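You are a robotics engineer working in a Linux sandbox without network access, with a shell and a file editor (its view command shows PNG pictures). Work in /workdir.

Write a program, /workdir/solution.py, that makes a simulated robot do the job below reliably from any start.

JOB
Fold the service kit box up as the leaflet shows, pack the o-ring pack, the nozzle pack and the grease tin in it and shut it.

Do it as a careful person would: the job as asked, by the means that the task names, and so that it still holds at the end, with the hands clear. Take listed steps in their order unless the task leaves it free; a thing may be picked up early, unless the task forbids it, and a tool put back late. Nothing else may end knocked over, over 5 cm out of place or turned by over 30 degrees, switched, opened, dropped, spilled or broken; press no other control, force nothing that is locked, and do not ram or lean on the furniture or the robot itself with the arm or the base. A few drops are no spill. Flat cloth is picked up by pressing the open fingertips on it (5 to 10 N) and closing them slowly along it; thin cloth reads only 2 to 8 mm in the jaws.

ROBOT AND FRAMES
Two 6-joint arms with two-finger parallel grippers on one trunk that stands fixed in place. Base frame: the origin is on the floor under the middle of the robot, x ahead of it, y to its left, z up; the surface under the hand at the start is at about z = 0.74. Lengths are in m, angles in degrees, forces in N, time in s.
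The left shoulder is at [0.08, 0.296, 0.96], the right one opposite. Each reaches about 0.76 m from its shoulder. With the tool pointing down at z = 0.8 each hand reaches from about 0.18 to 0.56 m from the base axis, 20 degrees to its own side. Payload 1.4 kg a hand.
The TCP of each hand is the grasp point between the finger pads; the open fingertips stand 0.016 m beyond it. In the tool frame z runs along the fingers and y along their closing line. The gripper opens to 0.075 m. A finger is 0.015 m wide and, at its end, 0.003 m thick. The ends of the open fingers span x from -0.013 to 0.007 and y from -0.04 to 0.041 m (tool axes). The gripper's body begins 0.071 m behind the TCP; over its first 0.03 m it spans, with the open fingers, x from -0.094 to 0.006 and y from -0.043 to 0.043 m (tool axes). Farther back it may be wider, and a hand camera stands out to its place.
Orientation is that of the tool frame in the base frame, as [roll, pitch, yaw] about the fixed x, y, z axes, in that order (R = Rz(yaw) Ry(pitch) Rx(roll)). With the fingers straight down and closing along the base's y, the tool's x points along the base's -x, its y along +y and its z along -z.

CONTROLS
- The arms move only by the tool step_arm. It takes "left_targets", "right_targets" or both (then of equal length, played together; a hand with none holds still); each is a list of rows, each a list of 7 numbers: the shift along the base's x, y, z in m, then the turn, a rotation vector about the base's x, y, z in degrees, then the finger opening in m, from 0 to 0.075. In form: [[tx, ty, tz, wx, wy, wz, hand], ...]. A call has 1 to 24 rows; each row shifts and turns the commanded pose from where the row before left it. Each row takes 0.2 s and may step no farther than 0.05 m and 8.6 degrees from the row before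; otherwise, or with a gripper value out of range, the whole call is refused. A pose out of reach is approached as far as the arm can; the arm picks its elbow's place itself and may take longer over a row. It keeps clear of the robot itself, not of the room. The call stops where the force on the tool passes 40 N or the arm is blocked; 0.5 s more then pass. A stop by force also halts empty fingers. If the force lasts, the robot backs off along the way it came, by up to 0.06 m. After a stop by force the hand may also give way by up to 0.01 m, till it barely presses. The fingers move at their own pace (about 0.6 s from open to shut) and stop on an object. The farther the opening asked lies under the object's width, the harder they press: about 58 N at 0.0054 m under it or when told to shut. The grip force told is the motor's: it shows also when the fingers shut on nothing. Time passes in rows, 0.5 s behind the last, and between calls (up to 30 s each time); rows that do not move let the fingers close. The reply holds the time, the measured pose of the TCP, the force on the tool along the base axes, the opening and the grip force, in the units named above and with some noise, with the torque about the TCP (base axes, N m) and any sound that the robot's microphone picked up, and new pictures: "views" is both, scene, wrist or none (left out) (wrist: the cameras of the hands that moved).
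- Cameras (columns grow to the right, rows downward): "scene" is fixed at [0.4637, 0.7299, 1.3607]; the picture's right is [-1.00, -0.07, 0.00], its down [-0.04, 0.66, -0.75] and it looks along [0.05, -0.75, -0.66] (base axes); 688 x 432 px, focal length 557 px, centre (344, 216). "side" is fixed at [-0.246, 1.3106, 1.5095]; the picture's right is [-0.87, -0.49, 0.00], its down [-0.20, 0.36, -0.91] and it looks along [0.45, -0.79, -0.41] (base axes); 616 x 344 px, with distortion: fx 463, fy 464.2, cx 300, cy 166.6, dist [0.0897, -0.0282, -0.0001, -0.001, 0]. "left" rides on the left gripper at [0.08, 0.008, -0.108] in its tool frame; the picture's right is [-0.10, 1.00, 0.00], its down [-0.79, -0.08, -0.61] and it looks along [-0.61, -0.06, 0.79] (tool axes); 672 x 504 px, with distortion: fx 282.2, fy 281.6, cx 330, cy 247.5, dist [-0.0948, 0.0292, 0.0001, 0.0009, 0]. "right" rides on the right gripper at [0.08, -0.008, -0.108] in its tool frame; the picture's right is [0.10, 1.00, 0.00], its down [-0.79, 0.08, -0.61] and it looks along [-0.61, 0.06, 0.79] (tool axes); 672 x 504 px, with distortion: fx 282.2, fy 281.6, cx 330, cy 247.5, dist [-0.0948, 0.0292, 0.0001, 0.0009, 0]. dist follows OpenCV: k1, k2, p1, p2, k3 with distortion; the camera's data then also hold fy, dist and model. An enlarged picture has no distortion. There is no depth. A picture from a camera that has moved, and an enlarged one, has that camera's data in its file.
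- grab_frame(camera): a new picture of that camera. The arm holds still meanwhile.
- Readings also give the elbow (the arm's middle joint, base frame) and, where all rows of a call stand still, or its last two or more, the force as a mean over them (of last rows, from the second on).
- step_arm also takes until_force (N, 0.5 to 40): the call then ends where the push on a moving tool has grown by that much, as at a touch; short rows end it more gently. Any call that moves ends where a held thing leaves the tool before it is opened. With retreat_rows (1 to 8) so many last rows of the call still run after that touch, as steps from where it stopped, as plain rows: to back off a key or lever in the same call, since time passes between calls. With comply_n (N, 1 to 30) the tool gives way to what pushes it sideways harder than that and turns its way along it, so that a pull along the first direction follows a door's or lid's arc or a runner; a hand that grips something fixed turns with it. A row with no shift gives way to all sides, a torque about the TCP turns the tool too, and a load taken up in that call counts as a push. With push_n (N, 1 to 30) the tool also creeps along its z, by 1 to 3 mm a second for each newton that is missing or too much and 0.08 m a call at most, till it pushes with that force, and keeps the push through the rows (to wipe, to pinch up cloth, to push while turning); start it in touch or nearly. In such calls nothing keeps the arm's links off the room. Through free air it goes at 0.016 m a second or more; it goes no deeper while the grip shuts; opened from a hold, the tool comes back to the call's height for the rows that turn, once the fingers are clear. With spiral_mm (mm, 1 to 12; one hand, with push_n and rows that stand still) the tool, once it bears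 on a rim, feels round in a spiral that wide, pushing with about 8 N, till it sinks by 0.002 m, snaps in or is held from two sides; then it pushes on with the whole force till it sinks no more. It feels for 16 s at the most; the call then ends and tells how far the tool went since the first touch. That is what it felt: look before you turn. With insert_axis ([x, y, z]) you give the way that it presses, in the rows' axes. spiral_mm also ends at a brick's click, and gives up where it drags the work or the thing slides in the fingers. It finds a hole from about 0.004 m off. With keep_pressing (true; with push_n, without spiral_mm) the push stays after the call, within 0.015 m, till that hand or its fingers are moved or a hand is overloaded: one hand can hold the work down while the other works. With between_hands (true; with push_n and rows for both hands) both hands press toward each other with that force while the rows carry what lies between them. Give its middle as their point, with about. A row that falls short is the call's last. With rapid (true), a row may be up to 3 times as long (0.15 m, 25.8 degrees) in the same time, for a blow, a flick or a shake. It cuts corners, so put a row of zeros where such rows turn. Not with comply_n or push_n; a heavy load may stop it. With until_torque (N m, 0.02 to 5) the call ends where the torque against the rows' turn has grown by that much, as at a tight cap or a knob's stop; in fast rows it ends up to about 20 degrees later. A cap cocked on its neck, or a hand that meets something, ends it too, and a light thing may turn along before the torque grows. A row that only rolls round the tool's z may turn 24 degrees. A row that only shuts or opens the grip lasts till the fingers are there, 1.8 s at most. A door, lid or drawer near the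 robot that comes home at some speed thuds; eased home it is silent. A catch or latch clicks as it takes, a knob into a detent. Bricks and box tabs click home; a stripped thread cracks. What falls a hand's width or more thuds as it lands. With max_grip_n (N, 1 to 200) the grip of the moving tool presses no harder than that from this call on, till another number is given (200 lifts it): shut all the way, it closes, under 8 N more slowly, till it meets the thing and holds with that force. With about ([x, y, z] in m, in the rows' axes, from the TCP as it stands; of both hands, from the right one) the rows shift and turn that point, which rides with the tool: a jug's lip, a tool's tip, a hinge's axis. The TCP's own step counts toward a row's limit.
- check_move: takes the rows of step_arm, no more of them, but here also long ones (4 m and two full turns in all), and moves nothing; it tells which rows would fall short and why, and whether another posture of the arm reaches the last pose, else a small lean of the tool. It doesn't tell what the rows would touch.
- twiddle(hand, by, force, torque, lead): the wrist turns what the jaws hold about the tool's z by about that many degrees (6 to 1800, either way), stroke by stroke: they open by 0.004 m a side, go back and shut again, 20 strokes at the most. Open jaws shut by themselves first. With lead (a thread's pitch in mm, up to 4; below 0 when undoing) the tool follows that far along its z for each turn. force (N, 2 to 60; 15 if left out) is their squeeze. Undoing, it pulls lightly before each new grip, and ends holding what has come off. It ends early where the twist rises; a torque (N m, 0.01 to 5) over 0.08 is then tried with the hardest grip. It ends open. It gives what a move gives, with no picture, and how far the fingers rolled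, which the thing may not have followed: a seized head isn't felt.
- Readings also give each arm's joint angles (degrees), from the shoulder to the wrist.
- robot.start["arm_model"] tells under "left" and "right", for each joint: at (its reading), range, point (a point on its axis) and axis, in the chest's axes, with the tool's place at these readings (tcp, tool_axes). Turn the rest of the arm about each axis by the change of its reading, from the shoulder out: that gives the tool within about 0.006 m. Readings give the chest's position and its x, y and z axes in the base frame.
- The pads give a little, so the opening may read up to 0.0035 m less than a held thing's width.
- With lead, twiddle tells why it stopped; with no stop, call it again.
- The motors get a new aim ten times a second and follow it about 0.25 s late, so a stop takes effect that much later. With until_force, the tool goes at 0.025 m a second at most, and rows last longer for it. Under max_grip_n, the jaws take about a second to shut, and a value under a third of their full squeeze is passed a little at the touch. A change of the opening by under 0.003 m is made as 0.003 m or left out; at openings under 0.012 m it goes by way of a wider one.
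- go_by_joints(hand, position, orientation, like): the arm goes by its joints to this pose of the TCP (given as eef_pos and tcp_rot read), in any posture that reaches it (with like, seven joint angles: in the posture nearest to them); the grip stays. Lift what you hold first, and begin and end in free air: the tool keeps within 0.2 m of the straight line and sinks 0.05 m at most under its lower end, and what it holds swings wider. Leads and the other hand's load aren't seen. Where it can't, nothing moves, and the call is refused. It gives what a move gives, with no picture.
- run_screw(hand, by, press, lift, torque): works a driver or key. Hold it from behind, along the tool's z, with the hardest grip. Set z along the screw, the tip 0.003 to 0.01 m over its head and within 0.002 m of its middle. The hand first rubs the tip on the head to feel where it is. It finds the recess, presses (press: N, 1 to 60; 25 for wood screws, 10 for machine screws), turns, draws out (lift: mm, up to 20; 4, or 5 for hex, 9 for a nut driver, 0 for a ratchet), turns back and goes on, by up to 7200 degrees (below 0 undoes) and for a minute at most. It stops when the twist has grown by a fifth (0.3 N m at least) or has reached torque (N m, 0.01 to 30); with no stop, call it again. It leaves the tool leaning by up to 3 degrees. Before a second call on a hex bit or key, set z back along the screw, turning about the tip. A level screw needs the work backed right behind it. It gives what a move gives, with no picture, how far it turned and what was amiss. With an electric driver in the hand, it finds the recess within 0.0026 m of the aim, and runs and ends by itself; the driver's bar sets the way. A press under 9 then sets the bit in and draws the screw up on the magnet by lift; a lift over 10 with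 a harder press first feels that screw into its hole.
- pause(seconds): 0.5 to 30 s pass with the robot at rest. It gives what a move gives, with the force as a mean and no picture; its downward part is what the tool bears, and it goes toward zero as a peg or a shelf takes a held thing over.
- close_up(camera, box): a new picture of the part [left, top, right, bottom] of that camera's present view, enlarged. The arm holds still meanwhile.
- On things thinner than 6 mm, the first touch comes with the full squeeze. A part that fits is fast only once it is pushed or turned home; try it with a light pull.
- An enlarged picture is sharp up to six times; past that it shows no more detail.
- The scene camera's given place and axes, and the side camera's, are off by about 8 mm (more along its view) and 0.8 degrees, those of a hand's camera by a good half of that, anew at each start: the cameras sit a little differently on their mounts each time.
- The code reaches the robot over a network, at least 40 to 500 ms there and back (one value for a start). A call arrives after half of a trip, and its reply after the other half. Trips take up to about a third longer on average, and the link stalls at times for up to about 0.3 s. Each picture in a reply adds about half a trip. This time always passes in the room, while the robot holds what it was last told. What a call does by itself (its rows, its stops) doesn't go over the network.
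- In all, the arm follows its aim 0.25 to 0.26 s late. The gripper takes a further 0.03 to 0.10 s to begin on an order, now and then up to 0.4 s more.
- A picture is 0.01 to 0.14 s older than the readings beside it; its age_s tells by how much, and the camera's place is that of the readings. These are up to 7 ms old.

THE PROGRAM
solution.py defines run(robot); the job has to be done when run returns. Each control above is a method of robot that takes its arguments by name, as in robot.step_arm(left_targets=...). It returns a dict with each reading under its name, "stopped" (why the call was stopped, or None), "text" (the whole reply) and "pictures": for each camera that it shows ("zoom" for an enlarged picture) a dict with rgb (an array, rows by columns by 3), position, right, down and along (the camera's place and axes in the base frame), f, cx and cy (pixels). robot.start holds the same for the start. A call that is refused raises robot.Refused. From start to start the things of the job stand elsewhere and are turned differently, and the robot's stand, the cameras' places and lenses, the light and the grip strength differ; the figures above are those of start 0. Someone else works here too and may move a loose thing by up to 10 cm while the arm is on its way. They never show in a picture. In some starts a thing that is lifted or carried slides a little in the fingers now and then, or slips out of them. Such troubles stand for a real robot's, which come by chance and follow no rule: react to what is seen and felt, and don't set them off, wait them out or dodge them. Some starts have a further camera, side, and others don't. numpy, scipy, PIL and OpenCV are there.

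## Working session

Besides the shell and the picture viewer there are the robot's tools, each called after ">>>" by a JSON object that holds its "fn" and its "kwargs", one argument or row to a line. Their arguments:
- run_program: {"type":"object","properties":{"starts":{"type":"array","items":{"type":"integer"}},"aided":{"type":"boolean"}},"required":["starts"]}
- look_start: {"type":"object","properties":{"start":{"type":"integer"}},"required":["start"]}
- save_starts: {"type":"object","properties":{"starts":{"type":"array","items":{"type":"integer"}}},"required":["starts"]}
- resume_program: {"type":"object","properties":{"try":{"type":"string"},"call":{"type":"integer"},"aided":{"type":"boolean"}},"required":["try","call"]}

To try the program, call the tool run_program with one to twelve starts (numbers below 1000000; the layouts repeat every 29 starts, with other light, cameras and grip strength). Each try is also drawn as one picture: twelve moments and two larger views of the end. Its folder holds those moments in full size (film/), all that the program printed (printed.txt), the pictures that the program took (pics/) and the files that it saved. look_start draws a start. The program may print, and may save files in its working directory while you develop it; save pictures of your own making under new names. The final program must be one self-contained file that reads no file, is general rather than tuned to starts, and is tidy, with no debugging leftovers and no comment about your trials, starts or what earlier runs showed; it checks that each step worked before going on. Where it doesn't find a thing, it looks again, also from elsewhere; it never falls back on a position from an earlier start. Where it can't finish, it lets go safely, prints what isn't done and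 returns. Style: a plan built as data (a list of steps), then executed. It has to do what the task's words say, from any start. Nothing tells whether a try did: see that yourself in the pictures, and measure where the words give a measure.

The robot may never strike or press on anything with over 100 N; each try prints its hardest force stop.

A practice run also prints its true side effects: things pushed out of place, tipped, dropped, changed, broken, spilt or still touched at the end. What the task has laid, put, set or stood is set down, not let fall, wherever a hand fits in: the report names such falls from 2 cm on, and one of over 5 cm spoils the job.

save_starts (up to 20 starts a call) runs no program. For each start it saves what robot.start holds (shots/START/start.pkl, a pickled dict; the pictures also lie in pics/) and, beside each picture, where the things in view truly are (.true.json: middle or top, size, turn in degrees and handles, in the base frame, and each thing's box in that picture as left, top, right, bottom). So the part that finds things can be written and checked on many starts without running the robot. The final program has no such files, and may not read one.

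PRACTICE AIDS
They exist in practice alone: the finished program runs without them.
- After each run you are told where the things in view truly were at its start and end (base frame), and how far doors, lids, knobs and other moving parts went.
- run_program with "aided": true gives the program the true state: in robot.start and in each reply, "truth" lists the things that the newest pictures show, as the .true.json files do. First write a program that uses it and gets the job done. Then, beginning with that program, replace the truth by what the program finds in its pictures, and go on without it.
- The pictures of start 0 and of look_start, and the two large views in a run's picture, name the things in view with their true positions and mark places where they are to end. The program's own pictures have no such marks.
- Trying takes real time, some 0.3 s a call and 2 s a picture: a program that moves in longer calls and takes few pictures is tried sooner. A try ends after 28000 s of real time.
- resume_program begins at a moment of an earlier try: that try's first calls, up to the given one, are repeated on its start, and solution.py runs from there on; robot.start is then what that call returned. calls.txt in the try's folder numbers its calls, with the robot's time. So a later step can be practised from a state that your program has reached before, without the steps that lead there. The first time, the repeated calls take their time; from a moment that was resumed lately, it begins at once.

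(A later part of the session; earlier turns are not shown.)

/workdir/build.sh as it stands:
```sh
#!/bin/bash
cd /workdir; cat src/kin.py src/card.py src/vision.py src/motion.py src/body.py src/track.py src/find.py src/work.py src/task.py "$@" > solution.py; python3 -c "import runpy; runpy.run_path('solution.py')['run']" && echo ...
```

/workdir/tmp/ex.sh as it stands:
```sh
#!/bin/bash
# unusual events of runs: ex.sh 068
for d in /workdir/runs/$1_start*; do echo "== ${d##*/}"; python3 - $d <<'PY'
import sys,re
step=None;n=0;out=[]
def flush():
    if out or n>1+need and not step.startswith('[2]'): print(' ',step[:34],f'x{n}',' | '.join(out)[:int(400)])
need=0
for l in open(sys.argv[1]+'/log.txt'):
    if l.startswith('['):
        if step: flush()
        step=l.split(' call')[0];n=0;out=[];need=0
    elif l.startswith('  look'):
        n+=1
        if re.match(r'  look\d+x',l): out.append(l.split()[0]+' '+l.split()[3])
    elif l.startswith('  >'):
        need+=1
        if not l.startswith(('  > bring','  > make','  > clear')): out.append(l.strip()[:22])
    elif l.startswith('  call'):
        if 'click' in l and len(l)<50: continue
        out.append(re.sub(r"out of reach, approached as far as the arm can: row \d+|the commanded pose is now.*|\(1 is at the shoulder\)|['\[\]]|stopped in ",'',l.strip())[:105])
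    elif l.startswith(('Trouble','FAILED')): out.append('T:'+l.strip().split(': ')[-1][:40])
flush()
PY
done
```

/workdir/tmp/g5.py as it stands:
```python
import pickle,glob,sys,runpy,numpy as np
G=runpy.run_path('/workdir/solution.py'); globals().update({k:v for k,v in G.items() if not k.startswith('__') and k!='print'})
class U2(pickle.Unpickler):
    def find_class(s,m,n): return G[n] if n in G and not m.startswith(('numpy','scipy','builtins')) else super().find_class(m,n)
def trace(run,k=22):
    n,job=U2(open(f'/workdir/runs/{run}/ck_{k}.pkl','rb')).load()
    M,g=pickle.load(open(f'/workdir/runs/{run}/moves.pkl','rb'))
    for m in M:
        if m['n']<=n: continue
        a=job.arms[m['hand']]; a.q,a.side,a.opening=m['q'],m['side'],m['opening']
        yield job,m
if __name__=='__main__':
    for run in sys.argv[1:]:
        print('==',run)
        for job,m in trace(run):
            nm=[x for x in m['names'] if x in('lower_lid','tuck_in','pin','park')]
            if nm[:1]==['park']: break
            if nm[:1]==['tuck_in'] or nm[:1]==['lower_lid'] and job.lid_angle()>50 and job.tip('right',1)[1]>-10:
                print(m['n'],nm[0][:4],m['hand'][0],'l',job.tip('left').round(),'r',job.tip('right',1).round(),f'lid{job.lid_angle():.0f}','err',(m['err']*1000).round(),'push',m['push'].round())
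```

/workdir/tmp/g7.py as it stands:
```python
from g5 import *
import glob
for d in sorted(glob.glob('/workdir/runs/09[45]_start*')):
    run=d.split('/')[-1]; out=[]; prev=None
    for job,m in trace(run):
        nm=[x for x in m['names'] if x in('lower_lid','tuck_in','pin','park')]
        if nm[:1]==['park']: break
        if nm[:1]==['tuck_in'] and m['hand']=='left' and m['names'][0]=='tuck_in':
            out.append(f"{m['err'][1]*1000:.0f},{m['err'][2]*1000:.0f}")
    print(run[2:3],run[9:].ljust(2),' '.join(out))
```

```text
truly, parts that move: service kit box inner wall turns from 90 (shut) to 0 (open) degrees: 0 at the start, 0 to 110.7 on the way, 91.5 at the end; service kit box wall top turns from 90 (shut) to 0 (open) degrees: -0 at the start, -0.1 to 109.7 on the way, 87.7 at the end; service kit box left front ear turns from 90 (shut) to 0 (open) degrees: -0 at the start, -7.3 to 155.5 on the way, 89.6 at the end; service kit box front wall turns from 90 (shut) to 0 (open) degrees: -0 at the start, -0.1 to 90.6 on the way, 89.3 at the end; service kit box right front ear turns from 90 (shut) to 0 (open) degrees: -0 at the start, -6.7 to 156.3 on the way, 89.6 at the end; service kit box right side turns from 90 (shut) to 0 (open) degrees: 0 at the start, -0.1 to 139.2 on the way, 89.5 at the end; service kit box left side turns from 90 (shut) to 0 (open) degrees: 0 at the start, -0.1 to 139.8 on the way, 89.5 at the end; service kit box right back ear turns from 90 (shut) to 0 (open) degrees: 0 at the start, -6.8 to 152.7 on the way, 89.5 at the end
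end call 800 real2376

start 39: the program ran to its end; ended at 1710 s after 794 calls; force stops 0; side effects: none; picture: runs/112_start39/film.png
truly, at the start (base frame, m): service kit box middle [0.311, 0.046, 0.741], turned -85.0 degrees; o-ring pack middle [0.32, 0.302, 0.749], turned 101.0 degrees; service kit box inside top [0.313, 0.046, 0.743], turned -85.0 degrees; nozzle pack middle [0.584, -0.092, 0.749], turned -125.0 degrees; grease tin middle [0.448, -0.156, 0.749], turned -160.0 degrees; adjusting knob middle [0.405, -0.47, 0.853], turned -90.0 degrees; service kit box left side middle [0.301, 0.155, 0.741], turned to 0.0 degrees (shut 90.0, open 0.0); service kit box left front ear middle [0.207, 0.146, 0.741], turned to -0.0 degrees (shut 90.0, open 0.0); service kit box left back ear middle [0.392, 0.163, 0.741], turned to 0.0 degrees (shut 90.0, open 0.0); scrap dish middle [0.285, -0.62, 0.752], turned -90.0 degrees; service kit box front wall middle [0.22, 0.037, 0.741], turned to -0.0 degrees (shut 90.0, open 0.0); service kit box back wall middle [0.403, 0.054, 0.741], turned to -0.0 degrees (shut 90.0, open 0.0); service kit box wall top middle [0.194, 0.035, 0.741], turned to -0.0 degrees (shut 90.0, open 0.0); service kit box inner wall middle [0.169, 0.033, 0.741], turned to 0.0 degrees (shut 90.0, open 0.0); service kit box left lid wing middle [0.483, 0.161, 0.741], turned to 0.0 degrees (shut 90.0, open 0.0); service kit box lid middle [0.489, 0.062, 0.741], turned to -0.0 degrees (shut 90.0, open 0.0)
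truly, at the end (base frame, m): service kit box middle [0.356, 0.024, 0.741], turned 179.0 degrees; o-ring pack middle [0.38, 0.049, 0.752], turned 178.0 degrees; service kit box inside top [0.356, 0.022, 0.743], turned 179.0 degrees; nozzle pack middle [0.38, -0.006, 0.752], turned 180.0 degrees; grease tin middle [0.304, 0.02, 0.752], turned -159.0 degrees; service kit box wall top middle [0.357, 0.09, 0.787], turned to 89.8 degrees (shut 90.0, open 0.0); service kit box right front ear middle [0.299, 0.09, 0.764], turned to 89.6 degrees (shut 90.0, open 0.0); service kit box front wall middle [0.357, 0.093, 0.764], turned to 89.3 degrees (shut 90.0, open 0.0); service kit box lid flap middle [0.357, 0.081, 0.768], turned to 86.6 degrees (shut 90.0, open 0.0); service kit box inner wall middle [0.357, 0.086, 0.764], turned to 89.3 degrees (shut 90.0, open 0.0); adjusting knob middle [0.405, -0.47, 0.853], turned -90.0 degrees; service kit box left front ear middle [0.415, 0.089, 0.764], turned to 89.6 degrees (shut 90.0, open 0.0); service kit box right back ear middle [0.294, -0.042, 0.764], turned to 89.4 degrees (shut 90.0, open 0.0); service kit box right lid wing middle [0.274, 0.02, 0.77], turned to 88.0 degrees (shut 90.0, open 0.0); service kit box right side middle [0.27, 0.024, 0.764], turned to 89.7 degrees (shut 90.0, open 0.0); service kit box lid middle [0.356, 0.016, 0.786], turned to 92.9 degrees (shut 90.0, open 0.0)
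truly, parts that move: service kit box left side turns from 90 (shut) to 0 (open) degrees: 0 at the start, 0 to 139.5 on the way, 89.1 at the end; service kit box left front ear turns from 90 (shut) to 0 (open) degrees: -0 at the start, -6.8 to 157.2 on the way, 89.6 at the end; service kit box left back ear turns from 90 (shut) to 0 (open) degrees: 0 at the start, -7.1 to 153.2 on the way, 89.4 at the end; service kit box front wall turns from 90 (shut) to 0 (open) degrees: -0 at the start, -0.1 to 90.6 on the way, 89.3 at the end; service kit box back wall turns from 90 (shut) to 0 (open) degrees: -0 at the start, -0.8 to 90.8 on the way, 87.2 at the end; service kit box wall top turns from 90 (shut) to 0 (open) degrees: -0 at the start, -0.1 to 109.9 on the way, 89.8 at the end; service kit box inner wall turns from 90 (shut) to 0 (open) degrees: 0 at the start, 0 to 106.7 on the way, 89.3 at the end; service kit box left lid wing turns from 90 (shut) to 0 (open) degrees: 0 at the start, 0 to 147.3 on the way, 86.8 at the end
end call 793 real2219

start 51: the program ran to its end; ended at 1462 s after 749 calls; force stops 0; side effects: none; picture: runs/112_start51/film.png
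truly, at the start (base frame, m): service kit box middle [0.418, -0.103, 0.741], turned 55.0 degrees; o-ring pack middle [0.374, 0.195, 0.749], turned 84.0 degrees; service kit box inside top [0.416, -0.102, 0.743], turned 55.0 degrees; nozzle pack middle [0.535, -0.342, 0.749], turned 38.0 degrees; grease tin middle [0.417, -0.396, 0.749], turned -169.0 degrees; service kit box lid middle [0.271, -0.001, 0.741], turned to -0.0 degrees (shut 90.0, open 0.0); service kit box left side middle [0.355, -0.192, 0.741], turned to 0.0 degrees (shut 90.0, open 0.0); service kit box lid flap middle [0.204, 0.045, 0.741], turned to 0.0 degrees (shut 90.0, open 0.0); service kit box right lid wing middle [0.325, 0.082, 0.741], turned to 0.0 degrees (shut 90.0, open 0.0); service kit box left front ear middle [0.433, -0.246, 0.741], turned to -0.0 degrees (shut 90.0, open 0.0); service kit box back wall middle [0.342, -0.05, 0.741], turned to -0.0 degrees (shut 90.0, open 0.0); service kit box left lid wing middle [0.212, -0.081, 0.741], turned to 0.0 degrees (shut 90.0, open 0.0); service kit box left back ear middle [0.281, -0.14, 0.741], turned to 0.0 degrees (shut 90.0, open 0.0); service kit box right back ear middle [0.405, 0.039, 0.741], turned to 0.0 degrees (shut 90.0, open 0.0); service kit box front wall middle [0.493, -0.155, 0.741], turned to -0.0 degrees (shut 90.0, open 0.0); service kit box wall top middle [0.514, -0.17, 0.741], turned to -0.0 degrees (shut 90.0, open 0.0)
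truly, at the end (base frame, m): service kit box middle [0.359, 0.044, 0.741], turned -177.0 degrees; o-ring pack middle [0.389, 0.071, 0.752], turned 3.0 degrees; service kit box inside top [0.359, 0.042, 0.743], turned -177.0 degrees; nozzle pack middle [0.387, 0.018, 0.752], turned 3.0 degrees; grease tin middle [0.308, 0.04, 0.752], turned -168.0 degrees; service kit box wall top middle [0.355, 0.11, 0.787], turned to 86.4 degrees (shut 90.0, open 0.0); service kit box right front ear middle [0.297, 0.107, 0.764], turned to 89.6 degrees (shut 90.0, open 0.0); service kit box front wall middle [0.355, 0.113, 0.764], turned to 89.4 degrees (shut 90.0, open 0.0); service kit box inner wall middle [0.356, 0.106, 0.765], turned to 92.7 degrees (shut 90.0, open 0.0); service kit box lid flap middle [0.356, 0.102, 0.762], turned to 85.7 degrees (shut 90.0, open 0.0); service kit box left front ear middle [0.414, 0.113, 0.764], turned to 89.6 degrees (shut 90.0, open 0.0); service kit box right back ear middle [0.301, -0.025, 0.764], turned to 89.5 degrees (shut 90.0, open 0.0); service kit box right side middle [0.272, 0.04, 0.764], turned to 89.5 degrees (shut 90.0, open 0.0); service kit box right lid wing middle [0.276, 0.036, 0.766], turned to 87.6 degrees (shut 90.0, open 0.0); service kit box lid middle [0.359, 0.038, 0.783], turned to 94.2 degrees (shut 90.0, open 0.0); service kit box back wall middle [0.362, -0.026, 0.764], turned to 88.7 degrees (shut 90.0, open 0.0)
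truly, parts that move: service kit box lid turns from 90 (shut) to 0 (open) degrees: -0 at the start, -1.2 to 94.2 on the way, 94.2 at the end; service kit box left side turns from 90 (shut) to 0 (open) degrees: 0 at the start, -0.1 to 139.4 on the way, 89 at the end; service kit box lid flap turns from 90 (shut) to 0 (open) degrees: 0 at the start, -9 to 106.1 on the way, 85.7 at the end; service kit box right lid wing turns from 90 (shut) to 0 (open) degrees: 0 at the start, -0.1 to 147.1 on the way, 87.6 at the end; service kit box left front ear turns from 90 (shut) to 0 (open) degrees: -0 at the start, -6.7 to 158.8 on the way, 89.6 at the end; service kit box back wall turns from 90 (shut) to 0 (open) degrees: -0 at the start, -1 to 90.6 on the way, 88.7 at the end; service kit box left lid wing turns from 90 (shut) to 0 (open) degrees: 0 at the start, -0.1 to 148.6 on the way, 88 at the end; service kit box left back ear turns from 90 (shut) to 0 (open) degrees: 0 at the start, -6.8 to 151.4 on the way, 89.5 at the end
end call 746 real2073

start 56: the program ran to its end; ended at 1615 s after 894 calls; force stops 0; side effects: none; picture: runs/112_start56/film.png
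truly, at the start (base frame, m): service kit box middle [0.492, -0.016, 0.741], turned 97.0 degrees; o-ring pack middle [0.367, 0.171, 0.749], turned 141.0 degrees; service kit box inside top [0.491, -0.016, 0.743], turned 97.0 degrees; nozzle pack middle [0.536, -0.361, 0.749], turned 149.0 degrees; grease tin middle [0.425, -0.223, 0.749], turned 165.0 degrees; service kit box right lid wing middle [0.301, 0.061, 0.741], turned to 0.0 degrees (shut 90.0, open 0.0); service kit box lid middle [0.315, -0.037, 0.741], turned to 0.0 degrees (shut 90.0, open 0.0); service kit box lid flap middle [0.234, -0.046, 0.741], turned to 0.0 degrees (shut 90.0, open 0.0); service kit box right back ear middle [0.389, 0.082, 0.741], turned to 0.0 degrees (shut 90.0, open 0.0); service kit box left lid wing middle [0.324, -0.135, 0.741], turned to 0.0 degrees (shut 90.0, open 0.0); service kit box back wall middle [0.401, -0.027, 0.741], turned to -0.0 degrees (shut 90.0, open 0.0); service kit box left back ear middle [0.414, -0.135, 0.741], turned to 0.0 degrees (shut 90.0, open 0.0); service kit box right side middle [0.48, 0.092, 0.741], turned to 0.0 degrees (shut 90.0, open 0.0); service kit box left side middle [0.505, -0.124, 0.741], turned to 0.0 degrees (shut 90.0, open 0.0); service kit box right front ear middle [0.573, 0.103, 0.741], turned to -0.0 degrees (shut 90.0, open 0.0); service kit box left front ear middle [0.599, -0.114, 0.741], turned to -0.0 degrees (shut 90.0, open 0.0)
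truly, at the end (base frame, m): service kit box middle [0.355, 0.035, 0.741], turned -178.0 degrees; o-ring pack middle [0.386, 0.059, 0.752], turned -179.0 degrees; service kit box inside top [0.355, 0.033, 0.743], turned -178.0 degrees; nozzle pack middle [0.378, 0.006, 0.752], turned -177.0 degrees; grease tin middle [0.306, 0.031, 0.752], turned 167.0 degrees; service kit box wall top middle [0.353, 0.101, 0.787], turned to 85.1 degrees (shut 90.0, open 0.0); service kit box right front ear middle [0.295, 0.099, 0.764], turned to 89.6 degrees (shut 90.0, open 0.0); service kit box front wall middle [0.353, 0.104, 0.764], turned to 89.4 degrees (shut 90.0, open 0.0); service kit box inner wall middle [0.354, 0.097, 0.765], turned to 93.9 degrees (shut 90.0, open 0.0); service kit box lid flap middle [0.354, 0.094, 0.762], turned to 86.7 degrees (shut 90.0, open 0.0); service kit box left front ear middle [0.412, 0.103, 0.764], turned to 89.6 degrees (shut 90.0, open 0.0); service kit box right back ear middle [0.296, -0.033, 0.764], turned to 89.5 degrees (shut 90.0, open 0.0); service kit box right side middle [0.269, 0.033, 0.764], turned to 89.5 degrees (shut 90.0, open 0.0); service kit box right lid wing middle [0.273, 0.029, 0.766], turned to 87.6 degrees (shut 90.0, open 0.0); service kit box lid middle [0.355, 0.03, 0.783], turned to 93.3 degrees (shut 90.0, open 0.0); service kit box back wall middle [0.357, -0.034, 0.764], turned to 89.6 degrees (shut 90.0, open 0.0)
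truly, parts that move: service kit box right lid wing turns from 90 (shut) to 0 (open) degrees: 0 at the start, -0.1 to 147.3 on the way, 87.6 at the end; service kit box lid turns from 90 (shut) to 0 (open) degrees: 0 at the start, -0.9 to 93.3 on the way, 93.3 at the end; service kit box lid flap turns from 90 (shut) to 0 (open) degrees: 0 at the start, -7.1 to 105.6 on the way, 86.7 at the end; service kit box right back ear turns from 90 (shut) to 0 (open) degrees: 0 at the start, -7.5 to 151.5 on the way, 89.5 at the end; service kit box left lid wing turns from 90 (shut) to 0 (open) degrees: 0 at the start, -0.1 to 148.4 on the way, 88.2 at the end; service kit box back wall turns from 90 (shut) to 0 (open) degrees: -0 at the start, -0.7 to 90.6 on the way, 89.6 at the end; service kit box left back ear turns from 90 (shut) to 0 (open) degrees: 0 at the start, -6.7 to 149.8 on the way, 89.5 at the end; service kit box right side turns from 90 (shut) to 0 (open) degrees: 0 at the start, -0.3 to 139.7 on the way, 89.5 at the end
end call 891 real2048

start 52: the program ran to its end; ended at 1591 s after 769 calls; force stops 0; side effects: none; picture: runs/112_start52/film.png
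truly, at the start (base frame, m): service kit box middle [0.409, -0.129, 0.741], turned -74.0 degrees; o-ring pack middle [0.319, 0.102, 0.749], turned 43.0 degrees; service kit box inside top [0.411, -0.128, 0.743], turned -74.0 degrees; nozzle pack middle [0.552, -0.305, 0.749], turned -44.0 degrees; grease tin middle [0.35, -0.383, 0.749], turned -162.0 degrees; service kit box left front ear middle [0.288, -0.051, 0.741], turned to -0.0 degrees (shut 90.0, open 0.0); service kit box left side middle [0.378, -0.024, 0.741], turned to 0.0 degrees (shut 90.0, open 0.0); service kit box right front ear middle [0.349, -0.26, 0.741], turned to -0.0 degrees (shut 90.0, open 0.0); service kit box front wall middle [0.321, -0.155, 0.741], turned to -0.0 degrees (shut 90.0, open 0.0); service kit box wall top middle [0.296, -0.162, 0.741], turned to -0.0 degrees (shut 90.0, open 0.0); service kit box inner wall middle [0.272, -0.169, 0.741], turned to 0.0 degrees (shut 90.0, open 0.0); service kit box left back ear middle [0.466, 0.001, 0.741], turned to 0.0 degrees (shut 90.0, open 0.0); service kit box right side middle [0.44, -0.234, 0.741], turned to 0.0 degrees (shut 90.0, open 0.0); service kit box back wall middle [0.497, -0.103, 0.741], turned to -0.0 degrees (shut 90.0, open 0.0); service kit box right back ear middle [0.527, -0.208, 0.741], turned to 0.0 degrees (shut 90.0, open 0.0); service kit box left lid wing middle [0.555, 0.017, 0.741], turned to 0.0 degrees (shut 90.0, open 0.0)
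truly, at the end (base frame, m): service kit box middle [0.369, 0.039, 0.741], turned -177.0 degrees; o-ring pack middle [0.4, 0.065, 0.752], turned 3.0 degrees; service kit box inside top [0.369, 0.037, 0.743], turned -177.0 degrees; nozzle pack middle [0.392, 0.01, 0.752], turned 3.0 degrees; grease tin middle [0.323, 0.033, 0.752], turned -161.0 degrees; service kit box wall top middle [0.366, 0.105, 0.787], turned to 86.8 degrees (shut 90.0, open 0.0); service kit box right front ear middle [0.308, 0.102, 0.764], turned to 89.6 degrees (shut 90.0, open 0.0); service kit box front wall middle [0.366, 0.108, 0.764], turned to 89.4 degrees (shut 90.0, open 0.0); service kit box inner wall middle [0.366, 0.101, 0.765], turned to 92.3 degrees (shut 90.0, open 0.0); service kit box lid flap middle [0.366, 0.097, 0.762], turned to 84.7 degrees (shut 90.0, open 0.0); service kit box left front ear middle [0.424, 0.108, 0.764], turned to 89.6 degrees (shut 90.0, open 0.0); service kit box right back ear middle [0.311, -0.029, 0.764], turned to 90.5 degrees (shut 90.0, open 0.0); service kit box right side middle [0.283, 0.035, 0.764], turned to 89.6 degrees (shut 90.0, open 0.0); service kit box right lid wing middle [0.287, 0.03, 0.766], turned to 88.2 degrees (shut 90.0, open 0.0); service kit box lid middle [0.369, 0.032, 0.783], turned to 94.9 degrees (shut 90.0, open 0.0); service kit box back wall middle [0.372, -0.031, 0.764], turned to 87.8 degrees (shut 90.0, open 0.0)
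truly, parts that move: service kit box left front ear turns from 90 (shut) to 0 (open) degrees: -0 at the start, -6.9 to 158.2 on the way, 89.6 at the end; service kit box left side turns from 90 (shut) to 0 (open) degrees: 0 at the start, -0.1 to 139.6 on the way, 89 at the end; service kit box right front ear turns from 90 (shut) to 0 (open) degrees: -0 at the start, -7 to 155.8 on the way, 89.6 at the end; service kit box front wall turns from 90 (shut) to 0 (open) degrees: -0 at the start, -0.1 to 90.5 on the way, 89.4 at the end; service kit box wall top turns from 90 (shut) to 0 (open) degrees: -0 at the start, -0.4 to 108 on the way, 86.8 at the end; service kit box inner wall turns from 90 (shut) to 0 (open) degrees: 0 at the start, 0 to 111.4 on the way, 92.3 at the end; service kit box left back ear turns from 90 (shut) to 0 (open) degrees: 0 at the start, -7.2 to 151.7 on the way, 90.5 at the end; service kit box right side turns from 90 (shut) to 0 (open) degrees: 0 at the start, -0.1 to 139.6 on the way, 89.6 at the end
end call 766 real2000

start 57: the program ran to its end; ended at 1471 s after 838 calls; force stops 0; side effects: none; picture: runs/112_start57/film.png
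truly, at the start (base frame, m): service kit box middle [0.472, 0.046, 0.741], turned -104.0 degrees; o-ring pack middle [0.459, 0.23, 0.749], turned -92.0 degrees; service kit box inside top [0.474, 0.046, 0.743], turned -104.0 degrees; nozzle pack middle [0.52, -0.284, 0.749], turned 130.0 degrees; grease tin middle [0.333, -0.115, 0.749], turned -13.0 degrees; service kit box inner wall middle [0.333, 0.08, 0.741], turned to 0.0 degrees (shut 90.0, open 0.0); service kit box wall top middle [0.358, 0.074, 0.741], turned to -0.0 degrees (shut 90.0, open 0.0); service kit box front wall middle [0.383, 0.068, 0.741], turned to -0.0 degrees (shut 90.0, open 0.0); service kit box left front ear middle [0.406, 0.175, 0.741], turned to -0.0 degrees (shut 90.0, open 0.0); service kit box right front ear middle [0.355, -0.037, 0.741], turned to -0.0 degrees (shut 90.0, open 0.0); service kit box right side middle [0.446, -0.06, 0.741], turned to 0.0 degrees (shut 90.0, open 0.0); service kit box left side middle [0.498, 0.153, 0.741], turned to 0.0 degrees (shut 90.0, open 0.0); service kit box right back ear middle [0.535, -0.081, 0.741], turned to 0.0 degrees (shut 90.0, open 0.0); service kit box back wall middle [0.561, 0.025, 0.741], turned to -0.0 degrees (shut 90.0, open 0.0); service kit box left back ear middle [0.586, 0.131, 0.741], turned to 0.0 degrees (shut 90.0, open 0.0); service kit box right lid wing middle [0.625, -0.092, 0.741], turned to 0.0 degrees (shut 90.0, open 0.0)
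truly, at the end (base frame, m): service kit box middle [0.37, 0.027, 0.741], turned 180.0 degrees; o-ring pack middle [0.396, 0.051, 0.752], turned 178.0 degrees; service kit box inside top [0.37, 0.026, 0.743], turned 180.0 degrees; nozzle pack middle [0.397, -0.003, 0.752], turned 180.0 degrees; grease tin middle [0.322, 0.026, 0.752], turned -12.0 degrees; service kit box wall top middle [0.37, 0.093, 0.787], turned to 86.0 degrees (shut 90.0, open 0.0); service kit box right front ear middle [0.312, 0.093, 0.764], turned to 89.6 degrees (shut 90.0, open 0.0); service kit box front wall middle [0.37, 0.097, 0.764], turned to 89.4 degrees (shut 90.0, open 0.0); service kit box inner wall middle [0.37, 0.09, 0.765], turned to 93.1 degrees (shut 90.0, open 0.0); service kit box lid flap middle [0.37, 0.086, 0.762], turned to 86.6 degrees (shut 90.0, open 0.0); service kit box right back ear middle [0.308, -0.038, 0.764], turned to 89.5 degrees (shut 90.0, open 0.0); service kit box left front ear middle [0.428, 0.093, 0.764], turned to 89.6 degrees (shut 90.0, open 0.0); service kit box right side middle [0.283, 0.028, 0.764], turned to 89.5 degrees (shut 90.0, open 0.0); service kit box back wall middle [0.37, -0.042, 0.764], turned to 89.4 degrees (shut 90.0, open 0.0); service kit box right lid wing middle [0.287, 0.024, 0.766], turned to 87.6 degrees (shut 90.0, open 0.0); service kit box lid middle [0.37, 0.022, 0.783], turned to 93.4 degrees (shut 90.0, open 0.0)
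truly, parts that move: service kit box inner wall turns from 90 (shut) to 0 (open) degrees: 0 at the start, 0 to 109.7 on the way, 93.1 at the end; service kit box wall top turns from 90 (shut) to 0 (open) degrees: -0 at the start, -0.2 to 111 on the way, 86 at the end; service kit box front wall turns from 90 (shut) to 0 (open) degrees: -0 at the start, -0 to 90.6 on the way, 89.4 at the end; service kit box left front ear turns from 90 (shut) to 0 (open) degrees: -0 at the start, -6.7 to 153 on the way, 89.6 at the end; service kit box right front ear turns from 90 (shut) to 0 (open) degrees: -0 at the start, -6.2 to 153 on the way, 89.6 at the end; service kit box right side turns from 90 (shut) to 0 (open) degrees: 0 at the start, -0.1 to 138.9 on the way, 89.5 at the end; service kit box left side turns from 90 (shut) to 0 (open) degrees: 0 at the start, -0.1 to 139.4 on the way, 89.5 at the end; service kit box right back ear turns from 90 (shut) to 0 (open) degrees: 0 at the start, -6.4 to 152.5 on the way, 89.5 at the end
end call 835 real1991

start 49: the program ran to its end; ended at 1700 s after 843 calls; force stops 0; side effects: none; picture: runs/112_start49/film.png
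truly, at the start (base frame, m): service kit box middle [0.434, -0.012, 0.741], turned -97.0 degrees; o-ring pack middle [0.373, 0.281, 0.749], turned 22.0 degrees; service kit box inside top [0.436, -0.012, 0.743], turned -97.0 degrees; nozzle pack middle [0.27, -0.226, 0.749], turned -7.0 degrees; grease tin middle [0.395, -0.269, 0.749], turned 94.0 degrees; service kit box inner wall middle [0.292, 0.006, 0.741], turned to 0.0 degrees (shut 90.0, open 0.0); service kit box wall top middle [0.317, 0.002, 0.741], turned to -0.0 degrees (shut 90.0, open 0.0); service kit box left front ear middle [0.354, 0.108, 0.741], turned to -0.0 degrees (shut 90.0, open 0.0); service kit box front wall middle [0.343, -0.001, 0.741], turned to -0.0 degrees (shut 90.0, open 0.0); service kit box right front ear middle [0.327, -0.109, 0.741], turned to -0.0 degrees (shut 90.0, open 0.0); service kit box right side middle [0.421, -0.12, 0.741], turned to 0.0 degrees (shut 90.0, open 0.0); service kit box left side middle [0.448, 0.096, 0.741], turned to 0.0 degrees (shut 90.0, open 0.0); service kit box right back ear middle [0.511, -0.131, 0.741], turned to 0.0 degrees (shut 90.0, open 0.0); service kit box left back ear middle [0.538, 0.085, 0.741], turned to 0.0 degrees (shut 90.0, open 0.0); service kit box back wall middle [0.525, -0.023, 0.741], turned to -0.0 degrees (shut 90.0, open 0.0); service kit box right lid wing middle [0.602, -0.132, 0.741], turned to 0.0 degrees (shut 90.0, open 0.0)
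truly, at the end (base frame, m): service kit box middle [0.37, 0.03, 0.741], turned -179.0 degrees; o-ring pack middle [0.402, 0.056, 0.752], turned 0.0 degrees; service kit box inside top [0.37, 0.029, 0.743], turned -179.0 degrees; nozzle pack middle [0.393, 0.001, 0.752], turned 1.0 degrees; grease tin middle [0.32, 0.028, 0.752], turned 96.0 degrees; service kit box wall top middle [0.37, 0.096, 0.787], turned to 88.9 degrees (shut 90.0, open 0.0); service kit box right front ear middle [0.311, 0.096, 0.764], turned to 89.6 degrees (shut 90.0, open 0.0); service kit box front wall middle [0.369, 0.1, 0.764], turned to 89.3 degrees (shut 90.0, open 0.0); service kit box inner wall middle [0.37, 0.093, 0.764], turned to 90.2 degrees (shut 90.0, open 0.0); service kit box lid flap middle [0.37, 0.089, 0.762], turned to 87.5 degrees (shut 90.0, open 0.0); service kit box left front ear middle [0.428, 0.097, 0.764], turned to 89.6 degrees (shut 90.0, open 0.0); service kit box right back ear middle [0.31, -0.036, 0.764], turned to 89.7 degrees (shut 90.0, open 0.0); service kit box right side middle [0.284, 0.029, 0.764], turned to 89.4 degrees (shut 90.0, open 0.0); service kit box right lid wing middle [0.288, 0.026, 0.766], turned to 87.8 degrees (shut 90.0, open 0.0); service kit box lid middle [0.37, 0.026, 0.783], turned to 92.7 degrees (shut 90.0, open 0.0); service kit box back wall middle [0.371, -0.039, 0.764], turned to 90.2 degrees (shut 90.0, open 0.0)
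truly, parts that move: service kit box inner wall turns from 90 (shut) to 0 (open) degrees: 0 at the start, -0.3 to 100.1 on the way, 90.2 at the end; service kit box wall top turns from 90 (shut) to 0 (open) degrees: -0 at the start, -0.2 to 109.3 on the way, 88.9 at the end; service kit box left front ear turns from 90 (shut) to 0 (open) degrees: -0 at the start, -6.7 to 153.5 on the way, 89.6 at the end; service kit box front wall turns from 90 (shut) to 0 (open) degrees: -0 at the start, -0 to 90.6 on the way, 89.3 at the end; service kit box right front ear turns from 90 (shut) to 0 (open) degrees: -0 at the start, -6.5 to 151.5 on the way, 89.6 at the end; service kit box right side turns from 90 (shut) to 0 (open) degrees: 0 at the start, -0.1 to 139 on the way, 89.4 at the end; service kit box left side turns from 90 (shut) to 0 (open) degrees: 0 at the start, -0.1 to 139.2 on the way, 89.1 at the end; service kit box right back ear turns from 90 (shut) to 0 (open) degrees: 0 at the start, -6.7 to 155.7 on the way, 89.7 at the end
end call 840 real2288

start 50: the program ran to its end; ended at 1487 s after 794 calls; force stops 0; side effects: none; picture: runs/112_start50/film.png
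truly, at the start (base frame, m): service kit box middle [0.383, 0.038, 0.741], turned -109.0 degrees; o-ring pack middle [0.342, 0.234, 0.749], turned 132.0 degrees; service kit box inside top [0.385, 0.038, 0.743], turned -109.0 degrees; nozzle pack middle [0.508, -0.217, 0.749], turned 163.0 degrees; grease tin middle [0.354, -0.209, 0.749], turned 103.0 degrees; service kit box inner wall middle [0.248, 0.085, 0.741], turned to 0.0 degrees (shut 90.0, open 0.0); service kit box wall top middle [0.272, 0.076, 0.741], turned to -0.0 degrees (shut 90.0, open 0.0); service kit box front wall middle [0.296, 0.068, 0.741], turned to -0.0 degrees (shut 90.0, open 0.0); service kit box right side middle [0.348, -0.065, 0.741], turned to 0.0 degrees (shut 90.0, open 0.0); service kit box right front ear middle [0.258, -0.034, 0.741], turned to -0.0 degrees (shut 90.0, open 0.0); service kit box left front ear middle [0.329, 0.172, 0.741], turned to -0.0 degrees (shut 90.0, open 0.0); service kit box right back ear middle [0.434, -0.095, 0.741], turned to 0.0 degrees (shut 90.0, open 0.0); service kit box left side middle [0.418, 0.141, 0.741], turned to 0.0 degrees (shut 90.0, open 0.0); service kit box right lid wing middle [0.522, -0.114, 0.741], turned to 0.0 degrees (shut 90.0, open 0.0); service kit box back wall middle [0.47, 0.008, 0.741], turned to -0.0 degrees (shut 90.0, open 0.0); service kit box left back ear middle [0.505, 0.111, 0.741], turned to 0.0 degrees (shut 90.0, open 0.0)
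truly, at the end (base frame, m): service kit box middle [0.351, 0.028, 0.741], turned -179.0 degrees; o-ring pack middle [0.38, 0.053, 0.752], turned -179.0 degrees; service kit box inside top [0.351, 0.026, 0.743], turned -179.0 degrees; nozzle pack middle [0.373, -0.002, 0.752], turned 180.0 degrees; grease tin middle [0.301, 0.025, 0.752], turned 103.0 degrees; service kit box wall top middle [0.35, 0.094, 0.787], turned to 85.6 degrees (shut 90.0, open 0.0); service kit box right front ear middle [0.292, 0.093, 0.764], turned to 89.6 degrees (shut 90.0, open 0.0); service kit box front wall middle [0.35, 0.097, 0.764], turned to 89.4 degrees (shut 90.0, open 0.0); service kit box inner wall middle [0.35, 0.09, 0.765], turned to 93.5 degrees (shut 90.0, open 0.0); service kit box lid flap middle [0.35, 0.086, 0.762], turned to 87.6 degrees (shut 90.0, open 0.0); service kit box left front ear middle [0.408, 0.094, 0.764], turned to 89.6 degrees (shut 90.0, open 0.0); service kit box right back ear middle [0.29, -0.039, 0.764], turned to 89.8 degrees (shut 90.0, open 0.0); service kit box right side middle [0.264, 0.027, 0.764], turned to 89.4 degrees (shut 90.0, open 0.0); service kit box right lid wing middle [0.268, 0.024, 0.766], turned to 87.6 degrees (shut 90.0, open 0.0); service kit box lid middle [0.351, 0.023, 0.783], turned to 92.6 degrees (shut 90.0, open 0.0); service kit box back wall middle [0.351, -0.041, 0.764], turned to 90.3 degrees (shut 90.0, open 0.0)
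truly, parts that move: service kit box inner wall turns from 90 (shut) to 0 (open) degrees: 0 at the start, 0 to 110.3 on the way, 93.5 at the end; service kit box wall top turns from 90 (shut) to 0 (open) degrees: -0 at the start, -0.1 to 110.6 on the way, 85.6 at the end; service kit box front wall turns from 90 (shut) to 0 (open) degrees: -0 at the start, -0.1 to 90.6 on the way, 89.4 at the end; service kit box right side turns from 90 (shut) to 0 (open) degrees: 0 at the start, -0.1 to 139.6 on the way, 89.4 at the end; service kit box right front ear turns from 90 (shut) to 0 (open) degrees: -0 at the start, -6.9 to 157.2 on the way, 89.6 at the end; service kit box left front ear turns from 90 (shut) to 0 (open) degrees: -0 at the start, -6.8 to 154.5 on the way, 89.6 at the end; service kit box right back ear turns from 90 (shut) to 0 (open) degrees: 0 at the start, -7.2 to 150.8 on the way, 89.8 at the end; service kit box left side turns from 90 (shut) to 0 (open) degrees: 0 at the start, -0.1 to 139.5 on the way, 88.9 at the end
end call 791 real2147

start 54: the program ran to its end; ended at 1821 s after 771 calls; force stops 0; side effects: none; picture: runs/112_start54/film.png
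truly, at the start (base frame, m): service kit box middle [0.349, 0.025, 0.741], turned -111.0 degrees; o-ring pack middle [0.402, 0.218, 0.749], turned -149.0 degrees; service kit box inside top [0.351, 0.025, 0.743], turned -111.0 degrees; nozzle pack middle [0.516, -0.292, 0.749], turned -161.0 degrees; grease tin middle [0.415, -0.199, 0.749], turned 14.0 degrees; service kit box front wall middle [0.264, 0.059, 0.741], turned to -0.0 degrees (shut 90.0, open 0.0); service kit box wall top middle [0.24, 0.068, 0.741], turned to -0.0 degrees (shut 90.0, open 0.0); service kit box left front ear middle [0.301, 0.161, 0.741], turned to -0.0 degrees (shut 90.0, open 0.0); service kit box left side middle [0.389, 0.127, 0.741], turned to 0.0 degrees (shut 90.0, open 0.0); service kit box inner wall middle [0.216, 0.077, 0.741], turned to 0.0 degrees (shut 90.0, open 0.0); service kit box right front ear middle [0.222, -0.042, 0.741], turned to -0.0 degrees (shut 90.0, open 0.0); service kit box back wall middle [0.435, -0.008, 0.741], turned to -0.0 degrees (shut 90.0, open 0.0); service kit box right side middle [0.31, -0.076, 0.741], turned to 0.0 degrees (shut 90.0, open 0.0); service kit box left back ear middle [0.474, 0.094, 0.741], turned to 0.0 degrees (shut 90.0, open 0.0); service kit box right back ear middle [0.395, -0.109, 0.741], turned to 0.0 degrees (shut 90.0, open 0.0); service kit box lid middle [0.515, -0.039, 0.741], turned to -0.0 degrees (shut 90.0, open 0.0)
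truly, at the end (base frame, m): service kit box middle [0.347, 0.037, 0.741], turned -178.0 degrees; o-ring pack middle [0.377, 0.064, 0.752], turned -178.0 degrees; service kit box inside top [0.347, 0.035, 0.743], turned -178.0 degrees; nozzle pack middle [0.375, 0.009, 0.752], turned -178.0 degrees; grease tin middle [0.303, 0.034, 0.752], turned 15.0 degrees; service kit box wall top middle [0.345, 0.103, 0.787], turned to 85.5 degrees (shut 90.0, open 0.0); service kit box right front ear middle [0.287, 0.101, 0.764], turned to 89.6 degrees (shut 90.0, open 0.0); service kit box front wall middle [0.345, 0.106, 0.764], turned to 89.4 degrees (shut 90.0, open 0.0); service kit box inner wall middle [0.345, 0.099, 0.765], turned to 93.5 degrees (shut 90.0, open 0.0); service kit box lid flap middle [0.345, 0.096, 0.762], turned to 87.7 degrees (shut 90.0, open 0.0); service kit box left front ear middle [0.403, 0.104, 0.764], turned to 89.6 degrees (shut 90.0, open 0.0); service kit box right back ear middle [0.287, -0.031, 0.764], turned to 89.8 degrees (shut 90.0, open 0.0); service kit box right side middle [0.26, 0.034, 0.764], turned to 89.5 degrees (shut 90.0, open 0.0); service kit box right lid wing middle [0.264, 0.032, 0.766], turned to 88.3 degrees (shut 90.0, open 0.0); service kit box lid middle [0.347, 0.032, 0.783], turned to 92.6 degrees (shut 90.0, open 0.0); service kit box back wall middle [0.349, -0.032, 0.764], turned to 90.4 degrees (shut 90.0, open 0.0)
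truly, parts that move: service kit box front wall turns from 90 (shut) to 0 (open) degrees: -0 at the start, -0 to 90.6 on the way, 89.4 at the end; service kit box wall top turns from 90 (shut) to 0 (open) degrees: -0 at the start, -0 to 110.8 on the way, 85.5 at the end; service kit box left front ear turns from 90 (shut) to 0 (open) degrees: -0 at the start, -6.9 to 156.1 on the way, 89.6 at the end; service kit box left side turns from 90 (shut) to 0 (open) degrees: 0 at the start, -0.1 to 139.6 on the way, 89.4 at the end; service kit box inner wall turns from 90 (shut) to 0 (open) degrees: 0 at the start, 0 to 110.5 on the way, 93.5 at the end; service kit box right front ear turns from 90 (shut) to 0 (open) degrees: -0 at the start, -6.9 to 158.8 on the way, 89.6 at the end; service kit box back wall turns from 90 (shut) to 0 (open) degrees: -0 at the start, -0.8 to 90.7 on the way, 90.4 at the end; service kit box right side turns from 90 (shut) to 0 (open) degrees: 0 at the start, -0.1 to 139.5 on the way, 89.5 at the end
end call 768 real2294

start 55: the program ran to its end; ended at 1648 s after 816 calls; force stops 0; side effects: none; picture: runs/112_start55/film.png
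truly, at the start (base frame, m): service kit box middle [0.422, -0.134, 0.741], turned -66.0 degrees; o-ring pack middle [0.401, 0.07, 0.749], turned -126.0 degrees; service kit box inside top [0.423, -0.133, 0.743], turned -66.0 degrees; nozzle pack middle [0.538, -0.338, 0.749], turned 121.0 degrees; grease tin middle [0.369, -0.359, 0.749], turned -141.0 degrees; service kit box left front ear middle [0.291, -0.072, 0.741], turned to -0.0 degrees (shut 90.0, open 0.0); service kit box left side middle [0.378, -0.034, 0.741], turned to 0.0 degrees (shut 90.0, open 0.0); service kit box inner wall middle [0.291, -0.192, 0.741], turned to 0.0 degrees (shut 90.0, open 0.0); service kit box wall top middle [0.314, -0.182, 0.741], turned to -0.0 degrees (shut 90.0, open 0.0); service kit box right front ear middle [0.38, -0.272, 0.741], turned to -0.0 degrees (shut 90.0, open 0.0); service kit box front wall middle [0.338, -0.171, 0.741], turned to -0.0 degrees (shut 90.0, open 0.0); service kit box left back ear middle [0.461, 0.002, 0.741], turned to 0.0 degrees (shut 90.0, open 0.0); service kit box right side middle [0.466, -0.234, 0.741], turned to 0.0 degrees (shut 90.0, open 0.0); service kit box back wall middle [0.506, -0.097, 0.741], turned to -0.0 degrees (shut 90.0, open 0.0); service kit box left lid wing middle [0.547, 0.029, 0.741], turned to 0.0 degrees (shut 90.0, open 0.0); service kit box right back ear middle [0.549, -0.197, 0.741], turned to 0.0 degrees (shut 90.0, open 0.0)
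truly, at the end (base frame, m): service kit box middle [0.359, 0.026, 0.741], turned 180.0 degrees; o-ring pack middle [0.39, 0.049, 0.752], turned 179.0 degrees; service kit box inside top [0.359, 0.024, 0.743], turned 180.0 degrees; nozzle pack middle [0.384, -0.006, 0.752], turned -180.0 degrees; grease tin middle [0.309, 0.023, 0.752], turned -138.0 degrees; service kit box wall top middle [0.359, 0.092, 0.787], turned to 89.1 degrees (shut 90.0, open 0.0); service kit box right front ear middle [0.301, 0.092, 0.764], turned to 89.6 degrees (shut 90.0, open 0.0); service kit box front wall middle [0.359, 0.095, 0.764], turned to 89.3 degrees (shut 90.0, open 0.0); service kit box inner wall middle [0.359, 0.088, 0.764], turned to 90.0 degrees (shut 90.0, open 0.0); service kit box lid flap middle [0.359, 0.085, 0.762], turned to 87.4 degrees (shut 90.0, open 0.0); service kit box left front ear middle [0.417, 0.092, 0.764], turned to 89.6 degrees (shut 90.0, open 0.0); service kit box right back ear middle [0.298, -0.04, 0.764], turned to 89.6 degrees (shut 90.0, open 0.0); service kit box right side middle [0.272, 0.026, 0.764], turned to 89.4 degrees (shut 90.0, open 0.0); service kit box right lid wing middle [0.276, 0.023, 0.766], turned to 87.6 degrees (shut 90.0, open 0.0); service kit box lid middle [0.359, 0.021, 0.783], turned to 92.8 degrees (shut 90.0, open 0.0); service kit box back wall middle [0.359, -0.043, 0.764], turned to 90.0 degrees (shut 90.0, open 0.0)
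truly, parts that move: service kit box left front ear turns from 90 (shut) to 0 (open) degrees: -0 at the start, -7.2 to 160.1 on the way, 89.6 at the end; service kit box left side turns from 90 (shut) to 0 (open) degrees: 0 at the start, -0.1 to 139.7 on the way, 89.1 at the end; service kit box inner wall turns from 90 (shut) to 0 (open) degrees: 0 at the start, 0 to 107.8 on the way, 90 at the end; service kit box wall top turns from 90 (shut) to 0 (open) degrees: -0 at the start, -0 to 110.4 on the way, 89.1 at the end; service kit box right front ear turns from 90 (shut) to 0 (open) degrees: -0 at the start, -7 to 155.2 on the way, 89.6 at the end; service kit box front wall turns from 90 (shut) to 0 (open) degrees: -0 at the start, -0.1 to 90.7 on the way, 89.3 at the end; service kit box left back ear turns from 90 (shut) to 0 (open) degrees: 0 at the start, -7.5 to 153.9 on the way, 89.6 at the end; service kit box right side turns from 90 (shut) to 0 (open) degrees: 0 at the start, -0.1 to 139.6 on the way, 89.4 at the end
end call 813 real2108
```

```bash
cd /workdir; tmp/ex.sh 112; cd tmp; sed -i 's/09\[45\]_start/112_start/' g7.py; python3 g7.py
```

```text
== 112_start23
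  [12] turn the front to the left x1 call 332 "left hand  (row 1: the arm cant take that pose from this posture; short by 0.0 m and 3.0 degree
  [15] lock the front wall x1 call 441 row 2 (left hand): the held thing left the tool; 
  [17] fold the right wing x2 call 558 "left hand  (row 1: the arm cant take that pose from this posture; short by 0.0 m and 3.0 degree
== 112_start24
  [3] calibrate close to the blank x5 call 77 "left hand  (row 1: the arm cant take that pose from this posture; short by 0.0 m and 5.0 degrees
  [22] shut the box x1 look755x3 trust0.78
== 112_start28
  [15] lock the front wall x1 call 493 row 2 (left hand): the held thing left the tool;  | look531x3 trust0.79
  [17] fold the right wing x2 look612x3 trust0.79
  [22] shut the box x1 look800x3 trust0.72
== 112_start39
  [15] lock the front wall x1 call 499 row 2 (left hand): the held thing left the tool; 
== 112_start49
  [13] lift the front wall x2 
  [16] raise the back wall and fold  x2 call 612 "right hand  (row 1: the arm cant take that pose from this posture; short by 0.0 m and 3.0 degre
  [22] shut the box x1 look840x3 trust0.81
== 112_start50
  [15] lock the front wall x1 call 483 row 3 (left hand): the held thing left the tool;  | call 488 row 2 (left hand): the held thing left the tool; 
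  [20] pack the nozzle pack x2 
  [22] shut the box x1 look791x3 trust0.72
== 112_start51
  [15] lock the front wall x1 call 452 row 2 (left hand): the held thing left the tool; 
  [22] shut the box x1 look746x3 trust0.72
== 112_start52
  [15] lock the front wall x1 look485x2 trust0.90
  [17] fold the right wing x2 call 570 "left hand  (row 1: the arm cant take that pose from this posture; short by 0.0 m and 3.0 degree
  [18] fold the tuck x2 call 613 "left hand  (row 1: the arm cant take that pose from this posture; short by 0.0 m and 3.0 degree
  [22] shut the box x1 look766x3 trust0.78
== 112_start54
  [21] pack the grease tin x1 call 699 "right hand  (row 1: the arm cant take that pose from this posture; short by 0.0 m and 3.0 degre
  [22] shut the box x1 look768x3 trust0.69
== 112_start55
  [5] lift the left side x2 call 180 row 9 (right hand): the held thing left the tool;  | T:the held thing left the tool; the comman
  [15] lock the front wall x1 call 475 row 2 (left hand): the held thing left the tool; 
  [22] shut the box x1 look813x3 trust0.76
== 112_start56
  [22] shut the box x1 look891x3 trust0.79
== 112_start57
  [22] shut the box x1 look835x3 trust0.76
2 23 -2,-6 -2,-1 -2,-2 -2,-0
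2 24 -1,-2 -2,0 -2,1 -1,1
2 28 -1,-0 -1,2 -1,0 -1,2
2 39 -1,-1 -1,-0 -2,1 -1,-3
2 49 -0,-3 -2,0 -2,1 -2,-1
2 50 0,-5 -1,-3 -1,-1 -1,-0
2 51 -1,-2 -2,-1 -3,0 -2,2
2 52 -1,-1 -1,-1 -2,-1 -1,-0
2 54 -2,1 -2,1 -3,1 -2,0
2 55 -0,-3 -0,-3 -0,-1 -0,-3
2 56 1,1 -1,2 1,2 1,-1
2 57 -3,1 -2,-4 -2,-0 -2,-1
```

View /workdir/runs/112_start56/film.png

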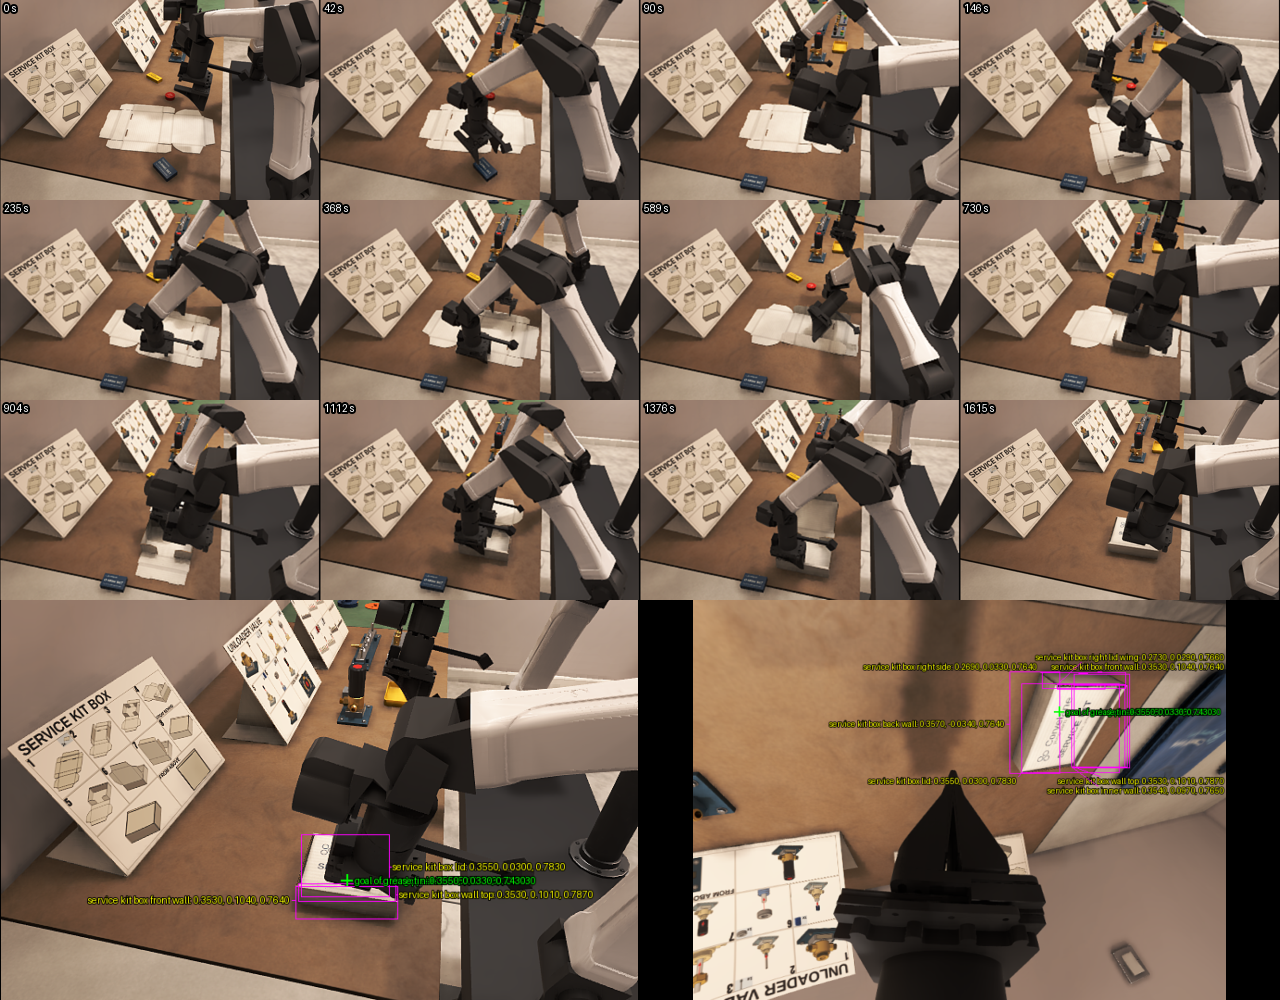

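```bash
cd /workdir; ./build.sh; cp solution.py tmp/final_v2.py; awk 'length>130' solution.py | wc -l; python3 -m pyflakes solution.py 2>&1 | head; grep -nE "open\(|truth|pickle|imwrite" solution.py; sed -n 1,40p solution.py; wc -l solution.py
```

```text
built
0
python3.13: No module named pyflakes
"""Fold the service kit box, pack the three things in it and shut it.

A model of the hinged card is fitted to the pictures after every step. The plan at the end of
the file lists the steps, each with what it needs and with the check that tells whether it is done.
"""

import copy
import re
from collections import Counter, namedtuple
from contextlib import suppress
from functools import partial

import numpy as np
import cv2
from scipy.ndimage import map_coordinates
from scipy.optimize import least_squares
from scipy.spatial.transform import Rotation

HANDS = ("left", "right")
SIGN = {"left": 1, "right": -1}
OTHER = {"left": "right", "right": "left"}


def rotvec(v):
    return cv2.Rodrigues(np.asarray(v, float))[0]


def logrot(R):
    return Rotation.from_matrix(R).as_rotvec()


def rx(deg):
    return rotvec([np.radians(deg), 0, 0])


def ry(deg):
    return rotvec([0, np.radians(deg), 0])


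def rz(deg):
2082 solution.py
```

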